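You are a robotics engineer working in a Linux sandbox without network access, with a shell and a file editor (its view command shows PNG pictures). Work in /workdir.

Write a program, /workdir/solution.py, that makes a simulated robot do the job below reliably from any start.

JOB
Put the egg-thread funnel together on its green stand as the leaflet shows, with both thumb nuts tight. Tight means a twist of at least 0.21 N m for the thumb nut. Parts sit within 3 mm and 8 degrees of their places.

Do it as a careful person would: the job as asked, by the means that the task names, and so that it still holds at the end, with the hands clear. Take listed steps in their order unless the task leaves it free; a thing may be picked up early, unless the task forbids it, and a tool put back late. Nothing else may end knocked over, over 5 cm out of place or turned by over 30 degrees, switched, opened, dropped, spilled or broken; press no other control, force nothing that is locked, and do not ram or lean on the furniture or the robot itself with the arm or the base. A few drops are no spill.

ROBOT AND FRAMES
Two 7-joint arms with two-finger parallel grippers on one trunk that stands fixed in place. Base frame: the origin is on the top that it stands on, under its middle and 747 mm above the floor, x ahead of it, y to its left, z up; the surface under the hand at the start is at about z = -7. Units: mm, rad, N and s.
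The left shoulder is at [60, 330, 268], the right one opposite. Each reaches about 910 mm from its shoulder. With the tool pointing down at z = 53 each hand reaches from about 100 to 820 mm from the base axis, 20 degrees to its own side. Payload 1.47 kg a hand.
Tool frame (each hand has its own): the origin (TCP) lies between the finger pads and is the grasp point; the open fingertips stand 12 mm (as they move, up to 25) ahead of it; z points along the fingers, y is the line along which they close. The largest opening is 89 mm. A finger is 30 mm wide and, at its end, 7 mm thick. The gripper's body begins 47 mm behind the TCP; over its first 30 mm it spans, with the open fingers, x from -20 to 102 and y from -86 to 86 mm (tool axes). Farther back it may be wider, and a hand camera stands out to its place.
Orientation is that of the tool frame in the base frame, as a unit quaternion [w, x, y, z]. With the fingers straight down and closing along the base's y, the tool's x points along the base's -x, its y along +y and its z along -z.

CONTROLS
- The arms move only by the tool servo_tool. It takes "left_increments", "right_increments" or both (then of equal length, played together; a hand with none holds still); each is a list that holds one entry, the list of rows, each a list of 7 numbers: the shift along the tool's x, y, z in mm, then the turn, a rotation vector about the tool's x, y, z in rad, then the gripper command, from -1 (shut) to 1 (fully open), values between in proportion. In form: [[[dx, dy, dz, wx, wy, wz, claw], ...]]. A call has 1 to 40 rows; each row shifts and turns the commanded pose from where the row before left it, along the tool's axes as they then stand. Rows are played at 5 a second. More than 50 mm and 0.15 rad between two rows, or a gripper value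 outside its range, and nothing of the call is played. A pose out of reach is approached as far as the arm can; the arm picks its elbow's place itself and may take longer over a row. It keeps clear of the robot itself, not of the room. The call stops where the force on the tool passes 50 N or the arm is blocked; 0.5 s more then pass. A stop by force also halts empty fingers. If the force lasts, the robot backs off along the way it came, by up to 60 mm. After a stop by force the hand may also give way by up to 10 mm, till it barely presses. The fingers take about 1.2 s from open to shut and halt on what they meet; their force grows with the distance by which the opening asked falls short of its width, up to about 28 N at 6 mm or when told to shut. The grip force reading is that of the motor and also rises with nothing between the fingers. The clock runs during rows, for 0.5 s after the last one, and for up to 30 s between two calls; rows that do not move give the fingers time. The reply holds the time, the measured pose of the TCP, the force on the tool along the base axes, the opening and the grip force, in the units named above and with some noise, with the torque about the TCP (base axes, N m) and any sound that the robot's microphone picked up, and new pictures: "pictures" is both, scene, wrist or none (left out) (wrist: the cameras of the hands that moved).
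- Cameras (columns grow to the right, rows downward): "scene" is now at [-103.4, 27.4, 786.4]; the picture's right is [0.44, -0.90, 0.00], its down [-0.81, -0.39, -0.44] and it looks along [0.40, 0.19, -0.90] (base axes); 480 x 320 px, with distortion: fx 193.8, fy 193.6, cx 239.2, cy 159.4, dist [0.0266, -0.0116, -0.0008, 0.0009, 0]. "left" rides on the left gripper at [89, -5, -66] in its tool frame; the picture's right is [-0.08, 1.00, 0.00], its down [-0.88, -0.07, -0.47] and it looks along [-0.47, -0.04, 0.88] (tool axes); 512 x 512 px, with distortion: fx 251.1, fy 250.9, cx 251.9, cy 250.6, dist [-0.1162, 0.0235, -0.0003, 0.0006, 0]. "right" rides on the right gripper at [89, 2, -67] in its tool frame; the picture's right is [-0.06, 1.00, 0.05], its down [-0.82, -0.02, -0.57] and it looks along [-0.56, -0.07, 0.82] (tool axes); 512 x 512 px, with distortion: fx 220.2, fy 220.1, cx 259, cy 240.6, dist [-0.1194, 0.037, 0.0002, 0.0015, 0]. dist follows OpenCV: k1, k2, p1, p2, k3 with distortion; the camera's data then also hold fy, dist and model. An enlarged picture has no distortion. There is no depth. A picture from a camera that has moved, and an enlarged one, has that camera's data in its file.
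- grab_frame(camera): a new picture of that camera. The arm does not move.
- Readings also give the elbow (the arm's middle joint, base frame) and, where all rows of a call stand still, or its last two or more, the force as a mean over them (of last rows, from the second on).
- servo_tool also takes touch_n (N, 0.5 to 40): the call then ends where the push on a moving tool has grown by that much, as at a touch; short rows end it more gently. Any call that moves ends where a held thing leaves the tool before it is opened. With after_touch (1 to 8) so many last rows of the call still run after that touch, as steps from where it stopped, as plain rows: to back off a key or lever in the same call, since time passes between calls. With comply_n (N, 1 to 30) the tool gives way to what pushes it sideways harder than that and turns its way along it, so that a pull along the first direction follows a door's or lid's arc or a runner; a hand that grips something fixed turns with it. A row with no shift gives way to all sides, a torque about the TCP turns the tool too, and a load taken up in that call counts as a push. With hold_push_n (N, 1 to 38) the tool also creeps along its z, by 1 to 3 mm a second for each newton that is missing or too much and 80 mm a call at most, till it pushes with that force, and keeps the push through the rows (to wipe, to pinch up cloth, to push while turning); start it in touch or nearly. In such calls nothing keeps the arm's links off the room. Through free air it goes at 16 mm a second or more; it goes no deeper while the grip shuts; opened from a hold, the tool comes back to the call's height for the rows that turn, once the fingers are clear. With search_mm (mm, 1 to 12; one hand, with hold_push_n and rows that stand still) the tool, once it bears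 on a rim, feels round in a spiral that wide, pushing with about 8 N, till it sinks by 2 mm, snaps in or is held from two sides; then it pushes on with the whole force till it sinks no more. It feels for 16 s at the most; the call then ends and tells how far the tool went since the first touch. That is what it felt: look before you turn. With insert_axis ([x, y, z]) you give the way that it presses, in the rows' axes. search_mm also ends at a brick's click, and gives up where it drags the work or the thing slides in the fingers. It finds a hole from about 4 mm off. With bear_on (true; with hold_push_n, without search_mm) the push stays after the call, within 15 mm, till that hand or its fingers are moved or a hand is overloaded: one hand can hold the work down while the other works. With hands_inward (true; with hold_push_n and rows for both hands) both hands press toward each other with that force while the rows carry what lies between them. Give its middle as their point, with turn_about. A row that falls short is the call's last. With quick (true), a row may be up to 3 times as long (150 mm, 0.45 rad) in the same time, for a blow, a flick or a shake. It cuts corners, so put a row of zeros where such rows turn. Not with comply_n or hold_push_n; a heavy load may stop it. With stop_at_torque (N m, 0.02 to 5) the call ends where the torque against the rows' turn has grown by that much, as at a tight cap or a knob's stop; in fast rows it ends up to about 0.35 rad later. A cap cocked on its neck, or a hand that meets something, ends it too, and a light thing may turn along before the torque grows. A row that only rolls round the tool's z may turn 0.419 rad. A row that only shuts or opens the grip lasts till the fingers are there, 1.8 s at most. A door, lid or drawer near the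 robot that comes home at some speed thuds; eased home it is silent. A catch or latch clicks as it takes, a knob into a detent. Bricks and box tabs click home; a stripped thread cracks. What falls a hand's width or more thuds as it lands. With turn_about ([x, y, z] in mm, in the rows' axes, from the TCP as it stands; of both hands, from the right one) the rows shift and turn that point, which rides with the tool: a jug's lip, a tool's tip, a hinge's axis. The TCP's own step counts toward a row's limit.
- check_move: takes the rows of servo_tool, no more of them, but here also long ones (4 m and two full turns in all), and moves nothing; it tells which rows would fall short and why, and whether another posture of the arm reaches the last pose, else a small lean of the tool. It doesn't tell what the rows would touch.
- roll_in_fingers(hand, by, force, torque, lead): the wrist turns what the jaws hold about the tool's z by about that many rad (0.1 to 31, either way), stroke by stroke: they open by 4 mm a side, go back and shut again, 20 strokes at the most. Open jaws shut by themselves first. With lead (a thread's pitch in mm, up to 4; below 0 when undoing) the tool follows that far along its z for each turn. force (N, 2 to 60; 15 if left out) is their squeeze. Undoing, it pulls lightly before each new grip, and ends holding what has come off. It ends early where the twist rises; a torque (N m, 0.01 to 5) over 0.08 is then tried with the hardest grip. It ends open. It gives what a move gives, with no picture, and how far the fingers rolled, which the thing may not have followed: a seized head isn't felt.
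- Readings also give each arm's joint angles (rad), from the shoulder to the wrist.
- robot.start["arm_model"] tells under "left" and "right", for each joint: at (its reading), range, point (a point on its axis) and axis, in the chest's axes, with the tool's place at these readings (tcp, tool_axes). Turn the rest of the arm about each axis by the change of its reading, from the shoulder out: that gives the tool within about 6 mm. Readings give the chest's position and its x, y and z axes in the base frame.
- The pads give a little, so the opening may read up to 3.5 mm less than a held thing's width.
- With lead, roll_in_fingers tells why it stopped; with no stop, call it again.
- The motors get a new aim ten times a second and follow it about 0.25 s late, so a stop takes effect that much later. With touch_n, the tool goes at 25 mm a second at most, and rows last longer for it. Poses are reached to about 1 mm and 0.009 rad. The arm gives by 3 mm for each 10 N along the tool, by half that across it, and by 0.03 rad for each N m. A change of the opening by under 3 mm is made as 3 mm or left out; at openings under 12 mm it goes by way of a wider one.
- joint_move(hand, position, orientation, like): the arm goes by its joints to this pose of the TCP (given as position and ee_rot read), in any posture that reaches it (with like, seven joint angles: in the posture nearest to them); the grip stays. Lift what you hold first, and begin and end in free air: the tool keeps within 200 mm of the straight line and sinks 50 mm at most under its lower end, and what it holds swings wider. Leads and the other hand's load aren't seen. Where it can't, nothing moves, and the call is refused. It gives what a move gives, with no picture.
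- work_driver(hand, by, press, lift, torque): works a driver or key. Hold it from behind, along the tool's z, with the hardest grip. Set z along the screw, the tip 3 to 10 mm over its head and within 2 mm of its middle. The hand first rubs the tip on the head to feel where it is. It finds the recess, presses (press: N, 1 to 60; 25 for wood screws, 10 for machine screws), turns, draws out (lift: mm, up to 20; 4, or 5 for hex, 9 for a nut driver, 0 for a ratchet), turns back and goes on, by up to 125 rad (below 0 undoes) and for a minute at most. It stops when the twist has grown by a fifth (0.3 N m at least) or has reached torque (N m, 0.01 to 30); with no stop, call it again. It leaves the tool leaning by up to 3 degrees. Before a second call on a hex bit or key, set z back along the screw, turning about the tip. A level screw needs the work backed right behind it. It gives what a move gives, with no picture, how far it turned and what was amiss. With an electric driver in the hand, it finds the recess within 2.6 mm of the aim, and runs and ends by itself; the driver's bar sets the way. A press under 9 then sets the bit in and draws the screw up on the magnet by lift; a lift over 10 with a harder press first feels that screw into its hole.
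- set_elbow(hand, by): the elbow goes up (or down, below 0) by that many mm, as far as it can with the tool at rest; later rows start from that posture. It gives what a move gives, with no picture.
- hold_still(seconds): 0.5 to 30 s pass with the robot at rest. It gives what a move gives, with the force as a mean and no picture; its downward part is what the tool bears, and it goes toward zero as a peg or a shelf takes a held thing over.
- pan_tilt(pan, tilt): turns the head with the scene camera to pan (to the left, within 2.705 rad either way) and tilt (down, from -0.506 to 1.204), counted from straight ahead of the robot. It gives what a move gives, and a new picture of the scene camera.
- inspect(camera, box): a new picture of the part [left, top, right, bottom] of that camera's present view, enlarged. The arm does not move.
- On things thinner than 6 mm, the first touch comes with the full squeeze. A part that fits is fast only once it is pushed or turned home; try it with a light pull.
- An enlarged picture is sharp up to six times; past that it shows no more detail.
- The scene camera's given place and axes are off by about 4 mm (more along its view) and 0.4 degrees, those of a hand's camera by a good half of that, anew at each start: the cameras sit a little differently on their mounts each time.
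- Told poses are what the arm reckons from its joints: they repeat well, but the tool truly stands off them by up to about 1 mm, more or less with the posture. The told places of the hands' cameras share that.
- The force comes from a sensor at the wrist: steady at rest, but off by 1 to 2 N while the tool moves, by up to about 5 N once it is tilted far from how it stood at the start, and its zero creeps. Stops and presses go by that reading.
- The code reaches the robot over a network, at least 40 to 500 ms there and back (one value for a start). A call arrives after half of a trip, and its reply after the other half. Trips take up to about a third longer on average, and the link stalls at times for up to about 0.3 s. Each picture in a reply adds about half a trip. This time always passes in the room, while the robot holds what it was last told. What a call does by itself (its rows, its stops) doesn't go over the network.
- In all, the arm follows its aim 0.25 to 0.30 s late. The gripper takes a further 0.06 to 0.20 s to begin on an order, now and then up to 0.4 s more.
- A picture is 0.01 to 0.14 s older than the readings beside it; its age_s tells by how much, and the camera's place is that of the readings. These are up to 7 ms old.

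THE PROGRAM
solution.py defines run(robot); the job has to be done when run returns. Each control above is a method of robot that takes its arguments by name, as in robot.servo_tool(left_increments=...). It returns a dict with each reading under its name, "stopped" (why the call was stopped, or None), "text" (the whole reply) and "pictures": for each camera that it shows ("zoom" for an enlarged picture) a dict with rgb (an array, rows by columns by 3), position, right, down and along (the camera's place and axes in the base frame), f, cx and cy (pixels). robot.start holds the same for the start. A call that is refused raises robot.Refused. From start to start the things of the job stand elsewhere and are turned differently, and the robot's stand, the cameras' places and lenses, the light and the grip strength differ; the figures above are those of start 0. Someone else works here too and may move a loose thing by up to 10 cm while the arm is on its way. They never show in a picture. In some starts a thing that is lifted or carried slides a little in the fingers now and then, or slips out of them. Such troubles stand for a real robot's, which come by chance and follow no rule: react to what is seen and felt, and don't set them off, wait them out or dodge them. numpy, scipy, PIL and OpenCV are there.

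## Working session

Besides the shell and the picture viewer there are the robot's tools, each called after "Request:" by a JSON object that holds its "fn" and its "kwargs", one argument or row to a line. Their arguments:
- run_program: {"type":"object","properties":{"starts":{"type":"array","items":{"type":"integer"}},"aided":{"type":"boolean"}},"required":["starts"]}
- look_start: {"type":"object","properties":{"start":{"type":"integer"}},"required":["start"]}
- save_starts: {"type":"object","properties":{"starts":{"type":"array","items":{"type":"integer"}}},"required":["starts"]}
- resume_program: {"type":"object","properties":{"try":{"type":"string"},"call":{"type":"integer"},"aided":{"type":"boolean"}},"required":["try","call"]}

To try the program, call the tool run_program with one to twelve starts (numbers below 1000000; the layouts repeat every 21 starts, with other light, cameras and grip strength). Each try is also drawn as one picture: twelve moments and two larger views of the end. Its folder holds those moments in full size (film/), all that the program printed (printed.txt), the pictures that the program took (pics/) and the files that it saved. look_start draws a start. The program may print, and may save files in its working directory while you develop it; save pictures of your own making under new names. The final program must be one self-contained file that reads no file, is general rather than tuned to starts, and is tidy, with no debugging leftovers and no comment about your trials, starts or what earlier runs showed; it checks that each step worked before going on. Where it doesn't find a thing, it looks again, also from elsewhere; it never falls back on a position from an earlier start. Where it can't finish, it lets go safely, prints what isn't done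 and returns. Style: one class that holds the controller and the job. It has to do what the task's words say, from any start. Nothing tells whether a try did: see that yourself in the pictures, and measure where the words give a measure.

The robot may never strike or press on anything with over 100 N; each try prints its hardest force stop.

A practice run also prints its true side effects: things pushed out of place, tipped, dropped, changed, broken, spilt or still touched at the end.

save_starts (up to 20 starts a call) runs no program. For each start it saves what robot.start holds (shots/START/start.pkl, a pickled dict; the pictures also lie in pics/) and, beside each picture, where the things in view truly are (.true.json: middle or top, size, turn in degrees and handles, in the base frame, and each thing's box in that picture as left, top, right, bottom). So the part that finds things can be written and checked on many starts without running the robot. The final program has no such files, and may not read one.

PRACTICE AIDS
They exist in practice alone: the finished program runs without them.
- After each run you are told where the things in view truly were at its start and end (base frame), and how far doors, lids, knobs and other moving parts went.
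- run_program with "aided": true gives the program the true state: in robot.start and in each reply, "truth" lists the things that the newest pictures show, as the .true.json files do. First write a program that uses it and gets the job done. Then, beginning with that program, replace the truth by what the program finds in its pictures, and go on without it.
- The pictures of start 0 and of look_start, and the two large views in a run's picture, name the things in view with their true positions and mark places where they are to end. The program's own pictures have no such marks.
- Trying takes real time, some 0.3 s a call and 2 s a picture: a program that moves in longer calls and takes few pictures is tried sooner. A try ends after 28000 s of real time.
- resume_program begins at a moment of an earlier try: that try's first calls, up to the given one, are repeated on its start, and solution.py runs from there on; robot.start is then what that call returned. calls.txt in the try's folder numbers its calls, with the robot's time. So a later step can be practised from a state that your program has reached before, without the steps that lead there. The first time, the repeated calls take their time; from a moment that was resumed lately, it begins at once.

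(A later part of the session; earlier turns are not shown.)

```bash
cd /workdir && ls && wc -l src/*.py && cat src/a_geometry.py src/b_arm.py src/c_things.py
```

```text
dev
mont.py
pics
runs
shots
solution.py
src
src_ctx3
src_ctx4
start0
sub.py
  170 src/a_geometry.py
  156 src/b_arm.py
    4 src/build.py
  122 src/c_things.py
  135 src/d_sight.py
  147 src/e_fit.py
  261 src/f_motion.py
  127 src/g_find.py
  147 src/h_plan.py
  266 src/i_work.py
    4 src/z_run.py
 1539 total
"""Puts the egg-thread funnel together on its stand.

Every thing is a solid model that is found in the hand cameras' pictures by its colours and then
fitted to their edges. The same models keep the arms clear and show which grips will do.
Lengths are in mm, angles in rad, and a pose is a 4 x 4 matrix.
"""
import heapq
from collections import namedtuple
from contextlib import suppress
from itertools import islice
from types import SimpleNamespace

import cv2
import numpy as np
from scipy import ndimage
from scipy.spatial.transform import Rotation

HANDS = ("left", "right")
UP = np.array([0.0, 0.0, 1.0])


# Vectors and poses

def norm(v):
    return np.sqrt(dot(v, v))


def dot(a, b):
    return np.einsum("...i,...i", a, b)


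def unit(v):
    return v / np.maximum(norm(v), 1e-9)[..., None]


def cross(a, b):
    return a[..., [1, 2, 0]] * b[..., [2, 0, 1]] - a[..., [2, 0, 1]] * b[..., [1, 2, 0]]


def shift(x=0.0, y=0.0, z=0.0):
    """Poses that shift by these amounts, which may be arrays."""
    offset = np.stack(np.broadcast_arrays(x, y, z), -1)
    poses = np.tile(np.eye(4), offset.shape[:-1] + (1, 1))
    poses[..., :3, 3] = offset
    return poses


def turn(x=0.0, y=0.0, z=0.0):
    """Poses that turn by this rotation vector, whose parts may be arrays."""
    vector = np.stack(np.broadcast_arrays(x, y, z), -1)
    poses = np.tile(np.eye(4), vector.shape[:-1] + (1, 1))
    poses[..., :3, :3] = Rotation.from_rotvec(vector.reshape(-1, 3)).as_matrix().reshape(vector.shape + (3,))
    return poses


def inverse(pose):
    return np.linalg.inv(pose)


def turn_vector(pose):
    return Rotation.from_matrix(pose[..., :3, :3]).as_rotvec()


def placed(pose, points):
    return points @ np.swapaxes(pose[..., :3, :3], -1, -2) + pose[..., None, :3, 3]


def local(pose, points):
    return (points - pose[:3, 3]) @ pose[:3, :3]


def grid(*axes):
    """All combinations of these values, one flat array for each."""
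    return [values.ravel() for values in np.meshgrid(*axes, indexing="ij")]


# Solids: a shape is a list of bands, upright prisms with round corners that may flare or be holes

Band = namedtuple("Band", "length width corner z0 z1 x y flare hole drawn", defaults=(0, 0, 0, False, "01s"))


def disc(diameter, z0, z1, **more):
    return Band(diameter, diameter, diameter / 2, z0, z1, **more)


def band_distance(band, points):
    z = points[..., 2]
    flare = band.flare * np.clip((z - band.z0) / (band.z1 - band.z0), 0, 1) if band.flare else 0
    dx = np.abs(points[..., 0] - band.x) - band.length / 2 + band.corner
    dy = np.abs(points[..., 1] - band.y) - band.width / 2 + band.corner
    side = box_distance(dx, dy) - band.corner - flare
    return box_distance(side, np.maximum(band.z0 - z, z - band.z1))


def box_distance(a, b):
    return np.sqrt(np.maximum(a, 0) ** 2 + np.maximum(b, 0) ** 2) + np.minimum(np.maximum(a, b), 0)


def distance(shape, points, holes=False):
    """Signed distances of points from a shape, whose holes count as filled unless asked for."""
    gap = np.min([band_distance(band, points) for band in shape if not band.hole], axis=0)
    for band in shape:
        if holes and band.hole:
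            gap = np.maximum(gap, -band_distance(band._replace(z0=band.z0 - 1, z1=band.z1 + 1), points))
    return gap


def bounds(shape):
    middle = np.array([(band.x, band.y, (band.z0 + band.z1) / 2) for band in shape])
    half = np.array([(band.length, band.width, band.z1 - band.z0) for band in shape]) / 2
    half[:, :2] += [[max(band.flare, 0)] for band in shape]
    return (middle - half).min(0), (middle + half).max(0)


def rim(band, step):
    """Points round the foot of a band, and their outward normals."""
    straight = np.array([band.length, band.width]) / 2 - band.corner
    count = max(int(np.ceil(np.pi / 2 * band.corner / step)), 0 if straight.any() else 4)
    points, normals = [], []
    for k, side in enumerate(np.array([(1, 0), (0, 1), (-1, 0), (0, -1)])):
        along = np.array([-side[1], side[0]])
        half = abs(straight @ along)
        n = int(np.ceil(2 * half / step))
        run = ((2 * np.arange(n) + 1) / max(n, 1) - 1) * half
        angle = (k + (np.arange(count) + 0.5) / max(count, 1)) * np.pi / 2
        points += [side * straight + run[:, None] * along, np.tile((side + along) * straight, (count, 1))]
        normals += [np.tile(side, (n, 1)), np.c_[np.cos(angle), np.sin(angle)]]
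    normals = np.pad(np.vstack(normals), ((0, 0), (0, 1)))
    points = np.pad(np.vstack(points), ((0, 0), (0, 1))) + [band.x, band.y, band.z0]
    return points + band.corner * normals, normals


def skin(shape, step):
    """Points on the upper and lower rims of a shape's solid bands."""
    points = []
    for band in shape:
        if not band.hole:
            foot, normals = rim(band, step)
            points += [foot, foot + band.flare * normals + (band.z1 - band.z0) * UP]
    return np.vstack(points)


def clearance(balls, solids, horizon=60.0):
    """For each set of balls (sets, balls, xyz and radius) its least distance from the (shape, pose) pairs."""
    centres, radii = balls[..., :3].reshape(-1, 3), balls[..., 3].ravel()
    gaps = np.full(len(radii), horizon)
    low, high = centres.min(0) - radii.max() - horizon, centres.max(0) + radii.max() + horizon
    for shape, pose in solids:
        first, last = bounds(shape)
        middle = placed(pose, (first + last) / 2)[0]
        half = np.abs(pose[:3, :3]) @ (last - first) / 2
        if np.all(middle + half > low) and np.all(middle - half < high):
            reach = np.abs(centres - middle) - half
            near = np.flatnonzero(np.maximum(np.maximum(reach[:, 0], reach[:, 1]), reach[:, 2]) - radii < horizon)
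            gaps[near] = np.minimum(gaps[near], distance(shape, local(pose, centres[near])) - radii[near])
    return gaps.reshape(balls.shape[:-1]).min(-1)


def ball_clearance(balls, others):
    """For each set of balls its least distance from the other balls (one set for all, or one each)."""
    a, b = balls[..., :3], others[..., :3]
    squares = dot(a, a)[..., None] + dot(b, b)[..., None, :] - 2 * a @ np.swapaxes(b, -1, -2)
    return (np.sqrt(np.maximum(squares, 0)) - balls[..., 3:] - others[..., None, :, 3]).min((-1, -2))


def carried(poses, balls):
    centres = placed(poses, balls[:, :3])
    return np.concatenate([centres, np.broadcast_to(balls[:, 3:], centres.shape[:-1] + (1,))], -1)


# The arms

Chain = namedtuple("Chain", "shoulder first zero limits upper fore hand side bends")
JOINT_WEIGHTS = np.array([1, 1, 0.8, 0.8, 0.5, 0.6, 0.3])
EASY_BENDS = np.array([(-0.85, 2.15), (-0.5, 2.0), (-0.1, 1.65), (-0.7, 2.55), (-0.2, 2.2)])


def other_hand(hand):
    return HANDS[hand == "left"]


def twist(before, axis, after):
    return np.arctan2(dot(cross(axis, before), after), dot(before, after))


def spin(v, axis, angle):
    return np.cos(angle)[..., None] * v + np.sin(angle)[..., None] * cross(axis, v)


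def make_chain(model, chest):
    """An arm's lengths and joint zeros, and how it bends for each distance from shoulder to wrist."""
    points, axes = np.array(model["point"]) + chest, unit(np.array(model["axis"]))
    tool = np.array(model["tool_axes"])
    row = np.vstack([(1, 0, 0), axes, tool[0]])

    def link(along, across, offset):
        return np.array([axes[along], cross(axes[along], axes[across])]) @ offset

    chain = Chain(points[0], axes[0], np.array(model["at"]) - twist(row[:-2], row[1:-1], row[2:]),
                  np.array(model["range"]), link(2, 3, points[3] - points[0]), link(4, 3, points[4] - points[3]),
                  link(6, 5, np.array(model["tcp"]) + chest - points[4]), np.sign(axes[6] @ tool[2]), None)
    joints = np.zeros((200, 7))
    joints[:, 3] = np.linspace(chain.limits[3, 1], 0.42, 200)
    a, _, wrist, _ = forward(chain, joints)
    out = unit(wrist - chain.shoulder)
    aside = cross(a[4], out)
    return chain._replace(bends=[norm(wrist - chain.shoulder)] + [dot(a[i], v) for i in (3, 5) for v in (out, aside)])


def forward(chain, joints):
    """Joint axes (1 to 7), elbows, wrists and tool poses of these postures."""
    angles = np.atleast_2d(joints) - chain.zero
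    a = [np.tile(axis, (len(angles), 1)) for axis in ((1.0, 0.0, 0.0), chain.first)]
    for i in range(7):
        a.append(spin(a[i], a[i + 1], angles[:, i]))
    elbow = chain.shoulder + chain.upper[0] * a[3] + chain.upper[1] * cross(a[3], a[4])
    wrist = elbow + chain.fore[0] * a[5] + chain.fore[1] * cross(a[5], a[4])
    tool = shift(*(wrist + chain.hand[0] * a[7] + chain.hand[1] * cross(a[7], a[6])).T)
    tool[:, :3, :3] = np.stack([a[8], chain.side * cross(a[7], a[8]), chain.side * a[7]], -1)
    return a, elbow, wrist, tool


def postures(chain, tool):
    """Postures that reach a tool pose, spread over the last joint's range and round the elbow's circle."""
    a7, a8 = chain.side * tool[:3, 2], tool[:3, 0]

    def wrists(last):
        a6 = spin(a8, a7, chain.zero[6] - last)
        reach = tool[:3, 3] - chain.hand[0] * a7 - chain.hand[1] * cross(a7, a6) - chain.shoulder
        out = unit(reach)
        aside = a6 - dot(a6, out)[:, None] * out
        bend = [np.interp(norm(reach), chain.bends[0], part, np.nan, np.nan)[:, None] for part in chain.bends[1:]]
        return a6, out, unit(aside), bend, bend[2][:, 0] * dot(out, a6), bend[3][:, 0] * norm(aside)

    last, swivel = np.linspace(*chain.limits[6], 72), np.linspace(0.05, np.pi - 0.05, 21)
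    steady, swaying = wrists(last)[4:]
    misfit = steady[:, None] + swaying[:, None] * np.cos(swivel)
    i, j = np.nonzero(misfit[:-1] * misfit[1:] < 0)
    roots = last[i] + (last[1] - last[0]) * misfit[i, j] / (misfit[i, j] - misfit[i + 1, j])
    direct = np.abs(steady) < np.abs(swaying)
    last, swivel = np.r_[roots, last[direct]], np.r_[swivel[j], np.arccos(-steady[direct] / swaying[direct])]
    a6, out, aside, bend, _, _ = wrists(np.tile(last, 2))
    aside = spin(aside, out, np.r_[swivel, -swivel])
    a3, a5 = bend[0] * out + bend[1] * aside, bend[2] * out + bend[3] * aside
    a2 = unit(cross(chain.first, a3))
    row = np.concatenate([np.stack(np.broadcast_arrays((1, 0, 0), chain.first, way * a2, a3, cross(out, aside), a5, a6,
                                                       a7, a8), 1) for way in (1, -1)])
    middle = chain.limits.mean(1)
    joints = (twist(row[:, :-2], row[:, 1:-1], row[:, 2:]) + chain.zero - middle + np.pi) % (2 * np.pi) - np.pi + middle
    return joints[np.all((joints > chain.limits[:, 0]) & (joints < chain.limits[:, 1]), 1)]


def strain(chain, joints):
    """How far postures are from the easy ones, which have the elbow up and room in every joint."""
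    room = np.minimum(joints - chain.limits[:, 0], chain.limits[:, 1] - joints)
    cramped = np.maximum(0.25 - room, 0) ** 2 @ (20, 20, 20, 100, 20, 20, 20)
    return joints[:, 2] ** 2 + 0.25 * joints[:, 4] ** 2 + cramped + 3 * (joints[:, 5] < 0.1)


def unlike(chain, joints, like):
    """How much postures differ from another one, by the elbow's place and the wrist's joints."""
    moved = norm(forward(chain, joints)[1] - forward(chain, like)[1])
    return moved / 250 + norm((np.atleast_2d(joints) - like) * [0.15, 0.15, 0.15, 0, 0.5, 0.5, 0.5])


def nearest(chain, tool, like):
    """The posture for a tool pose that the arm would come to from a like one, or None."""
    joints = postures(chain, tool)
    cost = unlike(chain, joints, like)
    return joints[cost.argmin()] if np.any(cost < 1.2) else None


def easy_postures(sweep, lean, bend, tilt=0.0, roll=0.0):
    """Postures with the arm in an upright plane and the tool tilted in it from straight down."""
    return np.stack(np.broadcast_arrays(sweep, lean, 0, bend, 0, np.pi - lean - bend + tilt, roll), -1)


def arm_balls(chain, joints):
    """Balls round the column and upper arm, balls round the forearm and wrist, and the tool poses."""
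    a, elbow, wrist, tool = forward(chain, joints)
    a2, upper, a4, fore, a6, ahead = (chain.side * axis for axis in a[2:8])
    shoulder, flange = chain.shoulder + 0 * elbow, tool[:, :3, 3] - 150 * ahead
    inner = [(shoulder - drop * UP, 50) for drop in range(0, 280, 35)]
    inner += [(shoulder + 45 * a2, 52), (shoulder + 85 * a2, 50), (shoulder + 85 * a2 + 60 * upper, 48),
              (shoulder + 50 * a2 + 120 * upper, 48), (shoulder + 180 * upper, 48), (shoulder + 235 * upper, 48),
              (elbow, 50), (elbow - 70 * a4, 48), (elbow + 70 * a4, 48)]
    outer = [(wrist - 270 * fore, 70), (wrist - 200 * fore, 50), (wrist - 140 * fore, 46), (wrist - 80 * fore, 52),
             (wrist + 40 * a6, 42), (wrist - 40 * a6, 42), (wrist, 42),
             (flange - 97 * ahead, 44), (flange - 50 * ahead, 42), (flange - 5 * ahead, 40)]
    inner, outer = (np.stack([np.c_[centre, np.full(len(centre), radius)] for centre, radius in balls], 1)
                    for balls in (inner, outer))
    return inner, outer, tool


def fingertip(opening):
    """How far the fingertips stand ahead of the TCP."""
    return np.sqrt(55 ** 2 - (opening / 2 - 9) ** 2) - 29.9


def finger_balls(opening):
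    """Small balls that fill both fingers, with points on their sharp edges, in the tool's frame."""
    rows = [grid(np.linspace(-11.5, 11.5, 5), 3.5, np.linspace(3.5, 38, 7), 3.5),
            grid(np.linspace(-11.5, 11.5, 5), 8.5, np.linspace(17.5, 38, 4), 3.5),
            grid(np.linspace(-15, 15, 7), (0, 7), 0, 0), grid((-15, 15), (0, 7), (5, 10, 15), 0),
            grid((-8, 8), 11, 46, 8), grid((-6, 6), 19, 54, 8), grid((-6, 6), 26, 62, 9)]
    x, y, back, radius = np.concatenate(rows, 1)
    return np.vstack([np.c_[x, side * (opening / 2 + y), fingertip(opening) - back, radius] for side in (1, -1)])


def palm_balls(opening):
    """Balls round the gripper's knuckles and body, and last its camera, in the tool's frame."""
    knuckle = 48 + 0.3 * opening
    return np.array([(0, y, -58, 14) for y in (-knuckle, knuckle)] + [(0, y, -68, 22) for y in (-34, -12, 12, 34)]
                    + [(0, -26, -95, 32), (0, 26, -95, 32), (0, 0, -130, 44), (-36, 0, -92, 22),
                       (50, 0, -115, 20), (75, 0, -95, 18), (94, 0, -73, 20)], float)


def hand_balls(opening):
    return np.vstack([finger_balls(opening), palm_balls(opening)])


def gripping_balls(opening, width):
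    """Balls round a hand that shuts from an opening to a width."""
    return np.vstack([finger_balls(opening), finger_balls(width), palm_balls(opening) + (0, 0, 0, 3)])


# The things: each has its origin in the middle of its underside and its length along x

Kind = namedtuple("Kind", "name shape colour grain rests grip", defaults=(None,))
Grip = namedtuple("Grip", "width heights depths yaws shifts pitches corners skews squeezed",
                  defaults=(2, (0, -10, 10, -25, 25), (0, 0.14, 0.3, 0.45, 0.6, -0.14, -0.3), (0,), (0,), 0))
Step = namedtuple("Step", "kind host seat entry drop")
Move = namedtuple("Move", "hand hold pose opening way joints cost")
HOVER, CLEAR = 81, 30
THREAD_PITCH, TIGHTENING = 1.25, 0.3
STUDS, SPOUT_HOLES = (-106, 106), (-46, -23, 0, 23, 46)
PINS = (55, 31), (55, -31), (-55, 31), (-55, -31), (79, 0), (-79, 0)


def strip(thickness):
    return [Band(244, 56, 15, 0, thickness)] + [disc(9, 0, thickness, x=x, hole=True) for x in STUDS]


def post(x):
    return [disc(32, 15, 18.5, x=x), disc(20, 18.5, 94, x=x), disc(20, 94, 95, x=x, flare=-1, drawn=""),
            disc(8, 95, 116.8, x=x, drawn="s"), disc(8, 116.8, 118, x=x, flare=-1.2, drawn="1")]


def pin(x, y):
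    return [disc(6, 15, 19, x=x, y=y, drawn="s"), disc(6, 19, 23, x=x, y=y, flare=-1.6, drawn="1")]


FLAT = shift()
TABLE = Kind("table", [Band(820, 1290, 0, -30, 0)], "table", 30, [FLAT])
LEAFLET = Kind("leaflet", [Band(420, 297, 0, -1, 0, drawn="1")]
               + [Band(420, 260 - depth, 0, -depth, -1, y=25 - depth / 2, drawn="") for depth in (45, 90, 135, 180)],
               "pale", 24, [shift(z=132.5) @ turn(x=1.103)])
STAND = Kind("stand", [Band(270, 110, 5, 4.5, 8.5), Band(266, 106, 4, 0, 15, drawn="")]
             + [band for x in STUDS for band in post(x)] + [band for place in PINS for band in pin(*place)],
             "green", 12, [FLAT])
RACK = Kind("spout rack", [Band(192, 52, 2, 0, 36)], "wood", 12, [FLAT, shift(z=26) @ turn(x=np.pi / 2)])
REST = Kind("plate rest", [Band(162, 140, 0, 0, 4, drawn="1")]
            + [Band(12, 140, 0, 4, 18, x=x, drawn="1") for x in (-75, 75)], "wood", 12, [FLAT])
PAN = Kind("drip pan", [Band(150, 54, 5, 0, 26), Band(145, 49, 0, 2.5, 26, hole=True, drawn="1")],
           "pale", 9, [FLAT], Grip(54, (17,), (8, 2)))
PLATE = Kind("spout plate", strip(8) + [disc(9.4, 0, 8, x=x, hole=True) for x in SPOUT_HOLES],
             "pale", 9, [FLAT, shift(z=18)], Grip(56, (4,), (8, 2.4)))
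GASKET = Kind("gasket", strip(4) + [Band(120, 40, 0, 0, 4, hole=True)],
              "red", 9, [FLAT, shift(z=18)], Grip(56, (2,), (5, 0.6), squeezed=47))
FUNNEL = Kind("funnel", strip(2) + [Band(125, 45, 3, 2, 60), Band(120, 40, 0, 0, 60, hole=True)],
              "copper", 9, [FLAT], Grip(45, (46,), (11, 0)))
SIEVE = Kind("sieve", [Band(117, 37, 3, 0, 25, drawn="0"), Band(130, 50, 5, 25, 36),
                       Band(114, 34, 0, 2, 36, hole=True, drawn="1")], "pale", 9, [FLAT], Grip(50, (30.5,), (7, 3)))
LID = Kind("lid", [Band(112, 32, 2, 0, 7, drawn=""), Band(130, 50, 5, 7, 10), disc(20, 10, 29, drawn="s"),
                   disc(20, 29, 32, flare=-3)], "copper", 9, [FLAT],
           Grip(20, (22,), (7, 3), 12, (0,), corners=(0, -7, 7)))
NUT = Kind("thumb nut", [disc(18, 0, 7, drawn="0s"), disc(29, 7, 18.5), disc(29, 18.5, 20, flare=-1.5, drawn="")],
           "black", 6, [FLAT], Grip(30, (14,), (3,), 16, (0,), np.arange(-2, 5) * 0.2, (0, -7, 7)))
SPOUT = Kind("spout", [disc(3.2, 0, 21, flare=2.8, drawn="0s"), disc(8.8, 21, 30, drawn="s"), disc(16, 30, 41),
                       disc(11, 32, 41, hole=True, drawn="1")],
             "brass", 4.5, [shift(-20, 0, 1.7) @ turn(y=1.385), shift(-4, 0, 5.5) @ turn(y=0.17)],
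             Grip(16, (35.5, 32), (3.7,), 8, (0,), np.arange(-19, 20) * 0.135, (0, -6, 6, -10.4, 10.4),
                  (0, 0.4, -0.4, 0.9, -0.9)))
INVENTORY = [LEAFLET, STAND, GASKET, FUNNEL, PLATE, RACK, REST, PAN, SIEVE, LID] + 2 * [NUT] + 5 * [SPOUT]

# The leaflet's steps: a part's seat on its host, how far above it the part enters, and from how high it may slide home
STEPS = ([Step(PAN, STAND, shift(z=15), 103, 2), Step(PLATE, STAND, shift(z=95), 23, 3)]
         + [Step(SPOUT, PLATE, shift(x, 0, -22), 30, 19) for x in SPOUT_HOLES]
         + [Step(GASKET, STAND, shift(z=103), 15, 12), Step(FUNNEL, STAND, shift(z=107), 11, 3)]
         + [Step(NUT, STAND, shift(x, 0, 110), 8, 10) for x in STUDS]
         + [Step(SIEVE, FUNNEL, shift(z=35), 25, 3), Step(LID, SIEVE, shift(z=29), 7, 2.5)])

# The least and the most brightness, warmth and greenness of each colour, counted from the table's
COLOURS = {"table": ((-0.3, -0.05, -0.03), (0.3, 0.05, 0.03)), "green": ((-1.1, -0.2, 0.1), (0.0, 0.25, 0.4)),
           "pale": ((-0.7, 0.22, -0.13), (0.7, 0.52, 0.07)), "black": ((-2.5, 0.05, -0.13), (-0.85, 0.4, 0.02)),
           "wood": ((-0.9, 0.62, -0.12), (0.3, 1.3, 0.12)), "copper": ((-1.7, 0.7, -0.35), (-0.25, 2.2, 0.15)),
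           "red": ((-1.0, 0.85, -1.2), (-0.2, 2.4, -0.18)), "brass": ((-1.8, 0.45, 0.0), (-0.1, 1.5, 0.3))}

MAST = [disc(107, -20, 2), disc(101, 0, 46), disc(90, 46, 64), disc(70, 64, 90), Band(203, 54, 5, 87, 107, x=-28),
        Band(80, 44, 20, 107, 900, x=-40)]
MAST_BALLS = np.array([(0, 0, 15, 58), (45, 0, 100, 38), (0, 0, 85, 42), (-60, 0, 100, 40)]
                      + [(-25, 0, z, 28) for z in range(130, 700, 35)], float)
ARM_FOOT = [Band(166, 136, 0, -20, 0, x=-6), disc(126, 0, 12), Band(50, 56, 0, 10, 55, x=-70)]
ARM_COLUMN = [disc(126, 0, 320)]
WALLS = [Band(3000, 1000, 0, -1000, 2000, y=1145), Band(1000, 3000, 0, -1000, 2000, x=930)]
GROUND = [Band(4000, 4000, 0, -1000, 0)]
TALLEST = 275


def make_thing(kind, pose):
    return SimpleNamespace(kind=kind, pose=pose, support=0.0, seated=False, tries=0)


def middle(thing):
    return placed(thing.pose, np.mean(bounds(thing.kind.shape), 0))[0]


def is_round(kind):
    return kind is NUT or kind is SPOUT


def as_held(kind, opening):
    """A kind of part as it is between the fingers, which make a soft one narrower."""
    share = opening / kind.grip.width if kind.grip.squeezed else 1
    return kind._replace(shape=[band._replace(width=share * band.width, corner=share * band.corner)
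                                for band in kind.shape])


def levelled(kind, pose):
    """A round thing's pose, rolled about its axis till its y is level."""
    if is_round(kind) and pose[2, 2] < 0.999:
        return pose @ turn(z=np.arctan2(-pose[2, 1], -pose[2, 0]))
    return pose


def holds(grip):
    """Tool poses in a part's frame that grip it, and how much speaks against each."""
    x, z, yaw, pitch, corner, depth = grid(grip.shifts, grip.heights, np.linspace(0, 2 * np.pi, grip.yaws, False),
                                           grip.pitches, grip.corners, grip.depths)
    poses = shift(x, 0, z) @ turn(z=yaw) @ turn(x=np.pi) @ turn(y=pitch)
    costs = (np.abs(x) + np.abs(corner)) / 20 + np.abs(pitch) + (depth != grip.depths[0]) + 2 * (z != grip.heights[0])
    return poses @ shift(corner, 0, depth - fingertip(grip.width)), costs


def as_balls(kind):
    return np.pad(skin(kind.shape, 12), ((0, 0), (0, 1)))
```

```bash
cd /workdir && cat src/d_sight.py src/e_fit.py
```

```text
# Pictures

def camera_pose(picture):
    pose = shift(*picture["position"])
    pose[:3, :3] = Rotation.from_matrix(np.c_[picture["right"], picture["down"], picture["along"]]).as_matrix()
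    return pose


def make_view(camera, picture, robot_balls=None, loads=()):
    """A picture in logarithmic colours, with its camera's data and the robot and its loads as they stood."""
    rgb = np.asarray(picture["rgb"], np.float32)
    return SimpleNamespace(camera=camera, eye=camera_pose(picture), balls=robot_balls, loads=list(loads),
                           focal=np.array([picture["f"], picture.get("fy", picture["f"])]),
                           middle=np.array([picture["cx"], picture["cy"]]),
                           lens=np.array(picture.get("dist", np.zeros(5)), float), size=np.array(rgb.shape[1::-1]),
                           tone=cv2.GaussianBlur(np.log(rgb + 15), (0, 0), 0.8), hue=None, free=None)


def pixels(view, points):
    """Where points fall in a view; those behind the camera or far to its side fall outside."""
    seen = local(view.eye, points)
    x, y = (seen[..., i] / np.maximum(seen[..., 2], 1e-3) for i in (0, 1))
    k1, k2, p1, p2, _ = view.lens
    square = np.minimum(x * x + y * y, 3.5)
    gain = 1 + k1 * square + k2 * square ** 2 + 2 * p1 * y + 2 * p2 * x
    return np.stack([x * gain + p2 * square, y * gain + p1 * square], -1) * view.focal + view.middle


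def in_picture(view, uv, margin=3):
    return np.all((uv > margin) & (uv < view.size - 1 - margin), -1)


def sample(image, uv):
    uv = np.clip(uv, -9, 999).astype(np.float32)
    return cv2.remap(image, uv[..., 0], uv[..., 1], cv2.INTER_LINEAR, borderMode=cv2.BORDER_REPLICATE)


def behind_balls(eye, points, balls, margin=0.0):
    """Which of the points the balls hide from the eye."""
    centres = balls[:, :3] - eye
    along = unit(points - eye) @ centres.T
    return np.any((along > 0) & (along < norm(points - eye)[:, None])
                  & (dot(centres, centres) - along ** 2 < (balls[:, 3] + margin) ** 2), 1)


def sight_lines(view, step):
    """Directions through the middles of a view's blocks of step x step pixels."""
    v, u = np.meshgrid(*(np.arange((step - 1) / 2, n, step) for n in view.size[::-1]), indexing="ij")
    matrix = np.array([[view.focal[0], 0, view.middle[0]], [0, view.focal[1], view.middle[1]], [0, 0, 1]])
    flat = cv2.undistortPoints(np.stack([u, v], -1).reshape(-1, 1, 2), matrix, view.lens).reshape(u.shape + (2,))
    return unit(np.dstack([flat, np.ones(u.shape)])) @ view.eye[:3, :3].T


# Finding things by colour

def read_colours(view, table):
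    """Gives a view its hues, counted from the table's, and marks the pixels that the robot leaves free."""
    lines, eye = sight_lines(view, 4), view.eye[:3, 3]
    free = ~behind_balls(eye, eye + 3000 * lines.reshape(-1, 3), view.balls, 2).reshape(lines.shape[:2])
    ground = local(table, eye + lines * ((table[2, 3] - eye[2]) / np.minimum(lines[..., 2:], -1e-3)))
    view.hue = view.tone @ np.float32([[1 / 3, 1, -0.5], [1 / 3, 0, 1], [1 / 3, -1, -0.5]])
    top = cv2.resize(view.hue, free.shape[::-1], interpolation=cv2.INTER_AREA)[free & (distance(TABLE.shape, ground) < 1)]
    view.free = cv2.resize(np.float32(free * (len(top) > 200)), view.size, interpolation=cv2.INTER_NEAREST)
    if len(top) > 200:
        usual = np.median(top[top[:, 1] <= np.median(top[:, 1])], 0)
        for _ in range(5):
            usual = np.average(top, 0, np.exp(-np.sum(((top - usual) / (0.4, 0.15, 0.08)) ** 2, 1)) + 1e-9)
        view.hue -= np.float32(usual)


def cover(views, shape, pose):
    """Takes the pixels that a known solid fills out of the search."""
    for view in views:
        for band in shape:
            uv = pixels(view, placed(pose, skin([band._replace(hole=False)], 20)))
            if in_picture(view, uv, -50).any():
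                outline = cv2.convexHull(np.int32(np.clip(uv, -5000, 5000).round()))
                cv2.polylines(cv2.fillConvexPoly(view.free, outline, 0), [outline], True, 0, 2)


def colour_layer(colour, views, points):
    """How much of a colour the views show at a sheet of points, on average."""
    total, weight = np.zeros((2,) + points.shape[:2], np.float32)
    low, high = np.float32(COLOURS[colour])
    for view in views:
        excess = (view.hue - np.clip(view.hue, low, high)) / np.float32([0.25, 0.1, 0.05])
        uv = pixels(view, points)
        share = sample(view.free, uv) * in_picture(view, uv)
        total += share * sample(np.exp(-dot(excess, excess)), uv)
        weight += share
    return (total + 0.02) / (weight + 0.1)


def footprint(shape, rest, grain, count=70):
    """Points on top of a resting shape, close to its outline, and as many just outside it."""
    cell, shape = grain / 3, [band for band in shape if band.drawn]
    corners = placed(rest, skin(shape, grain))
    low, high = corners.min(0) - [2 * grain, 2 * grain, 0], corners.max(0) + [2 * grain, 2 * grain, 0]
    axes = [np.linspace(a, b, int((b - a) / cell) + 2) for a, b in zip(low, high)]
    points = np.stack(np.meshgrid(*axes, indexing="ij"), -1)
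    solid = distance(shape, local(rest, points), holes=True) < cell / 4
    covered, top = solid.any(2), np.max(solid * (points[..., 2] - low[2]), 2) + low[2]
    outline = ndimage.binary_fill_holes(covered)
    nearest = ndimage.distance_transform_edt(~covered, return_indices=True)[1]
    points = np.dstack([points[:, :, 0, :2], top[tuple(nearest)]])
    depth, away = ndimage.distance_transform_edt(outline), ndimage.distance_transform_edt(~outline)
    pick = np.random.default_rng(0).choice
    return pick(points[covered & (depth <= 5)], count), pick(points[(away > 1) & (away <= 5)], count)


def search(kind, rest, views, area, reach, count):
    """The likeliest poses of a resting thing by its colour in all views, within reach along an area's x and y."""
    cell = kind.grain / 3
    points = np.vstack(footprint(kind.shape, rest, kind.grain))
    signs = np.repeat([2, -2], len(points) // 2) / len(points)
    heights = np.round(points[:, 2] / kind.grain) * kind.grain
    radius = norm(points[:, :2]).max()
    pad = int(radius / cell) + 2
    rows, columns = (2 * np.array(reach) / cell).astype(int) + 1
    corner = area @ shift(-reach[0], -reach[1])
    x, y = np.meshgrid(cell * np.arange(-pad, rows + pad), cell * np.arange(-pad, columns + pad), indexing="ij")
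    layers = {z: colour_layer(kind.colour, views, placed(corner, np.dstack([x, y, 0 * x + z]))) for z in set(heights)}
    best, best_yaw = np.full((rows, columns), -1, np.float32), np.zeros((rows, columns))
    for yaw in np.arange(0, 2 * np.pi, kind.grain / radius):
        score = np.zeros((rows, columns), np.float32)
        offsets = np.round(placed(turn(z=yaw), points)[:, :2] / cell).astype(int) + pad
        for (i, j), z, sign in zip(offsets, heights, signs):
            score += np.float32(sign) * layers[z][i:i + rows, j:j + columns]
        best_yaw[score > best] = yaw
        best = np.maximum(best, score)
    peaks = np.argwhere((best == ndimage.maximum_filter(best, 7)) & (best > 0.1))
    peaks = sorted(map(tuple, peaks), key=lambda peak: -best[peak])[:count]
    return [(best[i, j], corner @ shift(cell * i, cell * j) @ turn(z=best_yaw[i, j]) @ rest) for i, j in peaks]


# Fitting things to edges

# How far a thing is likely to be off along and about three axes
RESTING = np.array([6, 6, 0.3, 1e-4, 1e-4, 0.15])
LEVEL = np.array([6, 6, 3, 1e-4, 1e-4, 0.15])
LOOSE = np.array([6, 6, 3, 0.1, 0.1, 0.15])
STANDING = np.array([3, 3, 0.7, 1e-4, 1e-4, 0.02])
SEATED = np.array([1, 1, 3, 0.02, 0.02, 0.01])
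HELD = np.array([3, 0.7, 2, 0.015, 0.05, 0.03])


def hidden(shape, points, eye):
    """Which of the points a shape hides from the eye."""
    way = eye - points + 1e-9
    ends = (np.array(bounds(shape))[:, None] - points) / way
    first, last = np.maximum(ends.min(0).max(1), 0.7 / norm(way)), np.minimum(ends.max(0).min(1), 1)
    crossed = first < last
    if crossed.any():
        along = first[crossed, None] + (last - first)[crossed, None] * np.linspace(0, 1, 32) ** 1.5
        probes = points[crossed, None] + along[..., None] * way[crossed, None]
        crossed[crossed] = np.any(distance(shape, probes, holes=True) < -0.3, 1)
    return crossed


def edges(shape, eye, step, pixel):
    """Points on those edges of a shape that face the eye, and their tangents."""
    found = []
    for band in shape:
        height, axis = band.z1 - band.z0, eye[:2] - (band.x, band.y)
        foot, normal = rim(band, step)
        rise, tangent = band.flare * normal + height * UP, cross(UP, normal)
        wall_seen = (dot(normal - UP * band.flare / height, eye - foot) > 0) != band.hole
        apart = np.abs(dot(rise, unit(cross(tangent, eye - foot)))) > 3 * pixel
        for end, points, face_seen in (("0", foot, eye[2] < band.z0), ("1", foot + rise, eye[2] > band.z1)):
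            keep = (end in band.drawn) & ((wall_seen != face_seen) | wall_seen & (apart | band.hole))
            found.append((points[keep], tangent[keep]))
        lean = (band.corner + band.flare * (eye[2] - band.z0) / height) / norm(axis)
        if "s" in band.drawn and band.length == 2 * band.corner and not band.hole and abs(lean) < 1:
            share = np.linspace(0, 1, 2 * max(2, int(height / step)) + 1)[1::2, None]
            for angle in np.arctan2(axis[1], axis[0]) + np.array([1, -1]) * np.arccos(lean):
                normal = np.array([np.cos(angle), np.sin(angle), 0])
                rise = band.flare * normal + height * UP
                found.append(((band.x, band.y, band.z0) + band.corner * normal + share * rise, unit(rise) + 0 * share))
    return [np.concatenate(part) for part in zip(*found)]


def visible_edges(view, thing, scene):
    """Points and tangents of the edges of a thing that neither it, the robot nor the (shape, pose) pairs hide."""
    shape, eye = thing.kind.shape, view.eye[:3, 3]
    pixel = norm(eye - middle(thing)) / view.focal[0]
    step = max(np.ptp(bounds(shape), axis=0).max() / 70, 2.5 * pixel)
    points, tangents = edges(shape, local(thing.pose, eye), step, pixel)
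    points, tangents = placed(thing.pose, points), tangents @ thing.pose[:3, :3].T
    keep = in_picture(view, pixels(view, points), 5) & ~behind_balls(eye, points, view.balls, 1)
    for shape, pose in [(shape, thing.pose)] + view.loads + scene:
        if keep.any():
            keep[keep] = ~hidden(shape, local(pose, points[keep]), local(pose, eye))
    return points[keep], tangents[keep]


def steps_across(view, points, tangents, spread):
    """For each edge point: pixels across its edge per mm, and offsets and strengths of nearby steps in colour."""
    uv = pixels(view, points)
    along = unit(pixels(view, points + 0.1 * tangents) - uv)
    across = along[:, ::-1] * (1, -1)
    slope = np.stack([dot(pixels(view, points + 0.1 * axis) - uv, across) / 0.1 for axis in np.eye(3)], -1)
    width = max(spread * np.median(norm(slope)), 0.9)
    offsets = np.arange(-int(5 * width) - 4, int(5 * width) + 5) / 2
    line = uv[:, None] + offsets[:, None] * across[:, None]
    before, profile, after = (sample(view.tone, line + side * along[:, None]) for side in (-1.2, 0, 1.2))
    profile = (before + profile + after) / 3
    change = norm(profile[:, 2:] - profile[:, :-2])
    a, b, c = change[:, :-2], change[:, 1:-1], change[:, 2:]
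    strength = np.where((b > a) & (b >= c), np.maximum(b - 0.5 * norm(after - before)[:, 2:-2], 0), 0)
    offsets = offsets[2:-2] + 0.25 * (a - c) / np.minimum(a - 2 * b + c, -1e-9)
    best = np.argsort(-strength, 1)[:, :4]
    return slope, np.take_along_axis(offsets, best, 1), np.take_along_axis(strength, best, 1), width


def twists(points, slope, centre, axes):
    """Pixels that edge points move for shifts along and turns about axes through a centre."""
    return np.c_[slope @ axes, cross(points - centre, slope) @ axes]


def fit(things, views, scene, slack, spreads, axes=np.eye(3), mount_slack=1e-6):
    """Moves things, within their slack along and about the axes, till their edges lie on those in the views.

    Each spread is one round's reach in mm. Sets each thing's support, the share of its edges that were
    found, and returns by how much the hand cameras seem to sit off their assumed places.
    """
    count = len(things) + len(HANDS)
    stiffness = np.r_[np.resize(slack, 6 * len(things)), np.resize(mount_slack, 12)] ** -2.0
    total, errors = np.zeros(6 * count), {hand: shift() for hand in HANDS}
    for spread in spreads:
        terms = []
        for i, thing in enumerate(things):
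            others = scene + [(other.kind.shape, other.pose) for other in things if other is not thing]
            for view in views:
                points, tangents = visible_edges(view, thing, others) if in_sight(view, thing) else ((), ())
                if len(points) > 3:
                    slope, *steps = steps_across(view, points, tangents, spread)
                    columns = np.r_[6 * i + np.arange(6), 6 * (len(things) + HANDS.index(view.camera)) + np.arange(6)]
                    terms.append((i, columns, *steps, np.c_[twists(points, slope, middle(thing), axes),
                                                            -twists(points, slope, view.eye[:3, 3], view.eye[:3, :3])]))
        change = np.zeros(6 * count)
        for _ in range(4):
            matrix, pull, found = np.diag(stiffness), -stiffness * (total + change), np.zeros((2, len(things)))
            for i, columns, offsets, strengths, width, moves in terms:
                misses = offsets - (moves @ change[columns])[:, None]
                weights = strengths ** 2 / (strengths ** 2 + 0.05 ** 2) * np.exp(-0.5 * (misses / width) ** 2)
                best = np.arange(len(misses)), np.argmax(weights * np.sqrt(strengths), 1)
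                weighted = moves.T * weights[best] * 0.3 / (width ** 2 + 1)
                matrix[np.ix_(columns, columns)] += weighted @ moves
                pull[columns] += weighted @ misses[best]
                found[:, i] += weights[best].sum(), len(misses)
            change += np.linalg.solve(matrix, pull)
        total += change
        for thing, step, support in zip(things, change.reshape(-1, 6), found[0] / (found[1] + 5)):
            centre = middle(thing)
            thing.pose = shift(*centre + axes @ step[:3]) @ turn(*axes @ step[3:]) @ shift(*-centre) @ thing.pose
            thing.support = support
        for hand, step in zip(HANDS, change.reshape(-1, 6)[len(things):]):
            errors[hand] = errors[hand] @ shift(*step[:3]) @ turn(*step[3:])
            for view in views:
                view.eye = view.eye @ shift(*step[:3]) @ turn(*step[3:]) if view.camera == hand else view.eye
    return errors


def best_fit(kind, poses, views, scene, slack, axes=np.eye(3)):
    """The thing that fits the views best from one of these poses; later ones are tried only while it fits badly."""
    best = make_thing(kind, poses[0])
    for i, pose in enumerate(poses):
        thing = make_thing(kind, pose)
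        fit([thing], views, scene, slack, np.array([0.35, 0.2, 0.1, 0.05]) * kind.grain, axes)
        best = thing if thing.support > best.support else best
        if i == 0 and best.support > 0.55:
            break
    return best


def in_sight(view, thing):
    """Whether a view may show a thing, and not from too flat an angle."""
    size, way = norm(np.ptp(bounds(thing.kind.shape), axis=0)) / 2, view.eye[:3, 3] - middle(thing)
    near = in_picture(view, pixels(view, middle(thing)), -size * view.focal[0] / norm(way))
    return near and (norm(way) < 350 or unit(way)[2] > 0.6)
```

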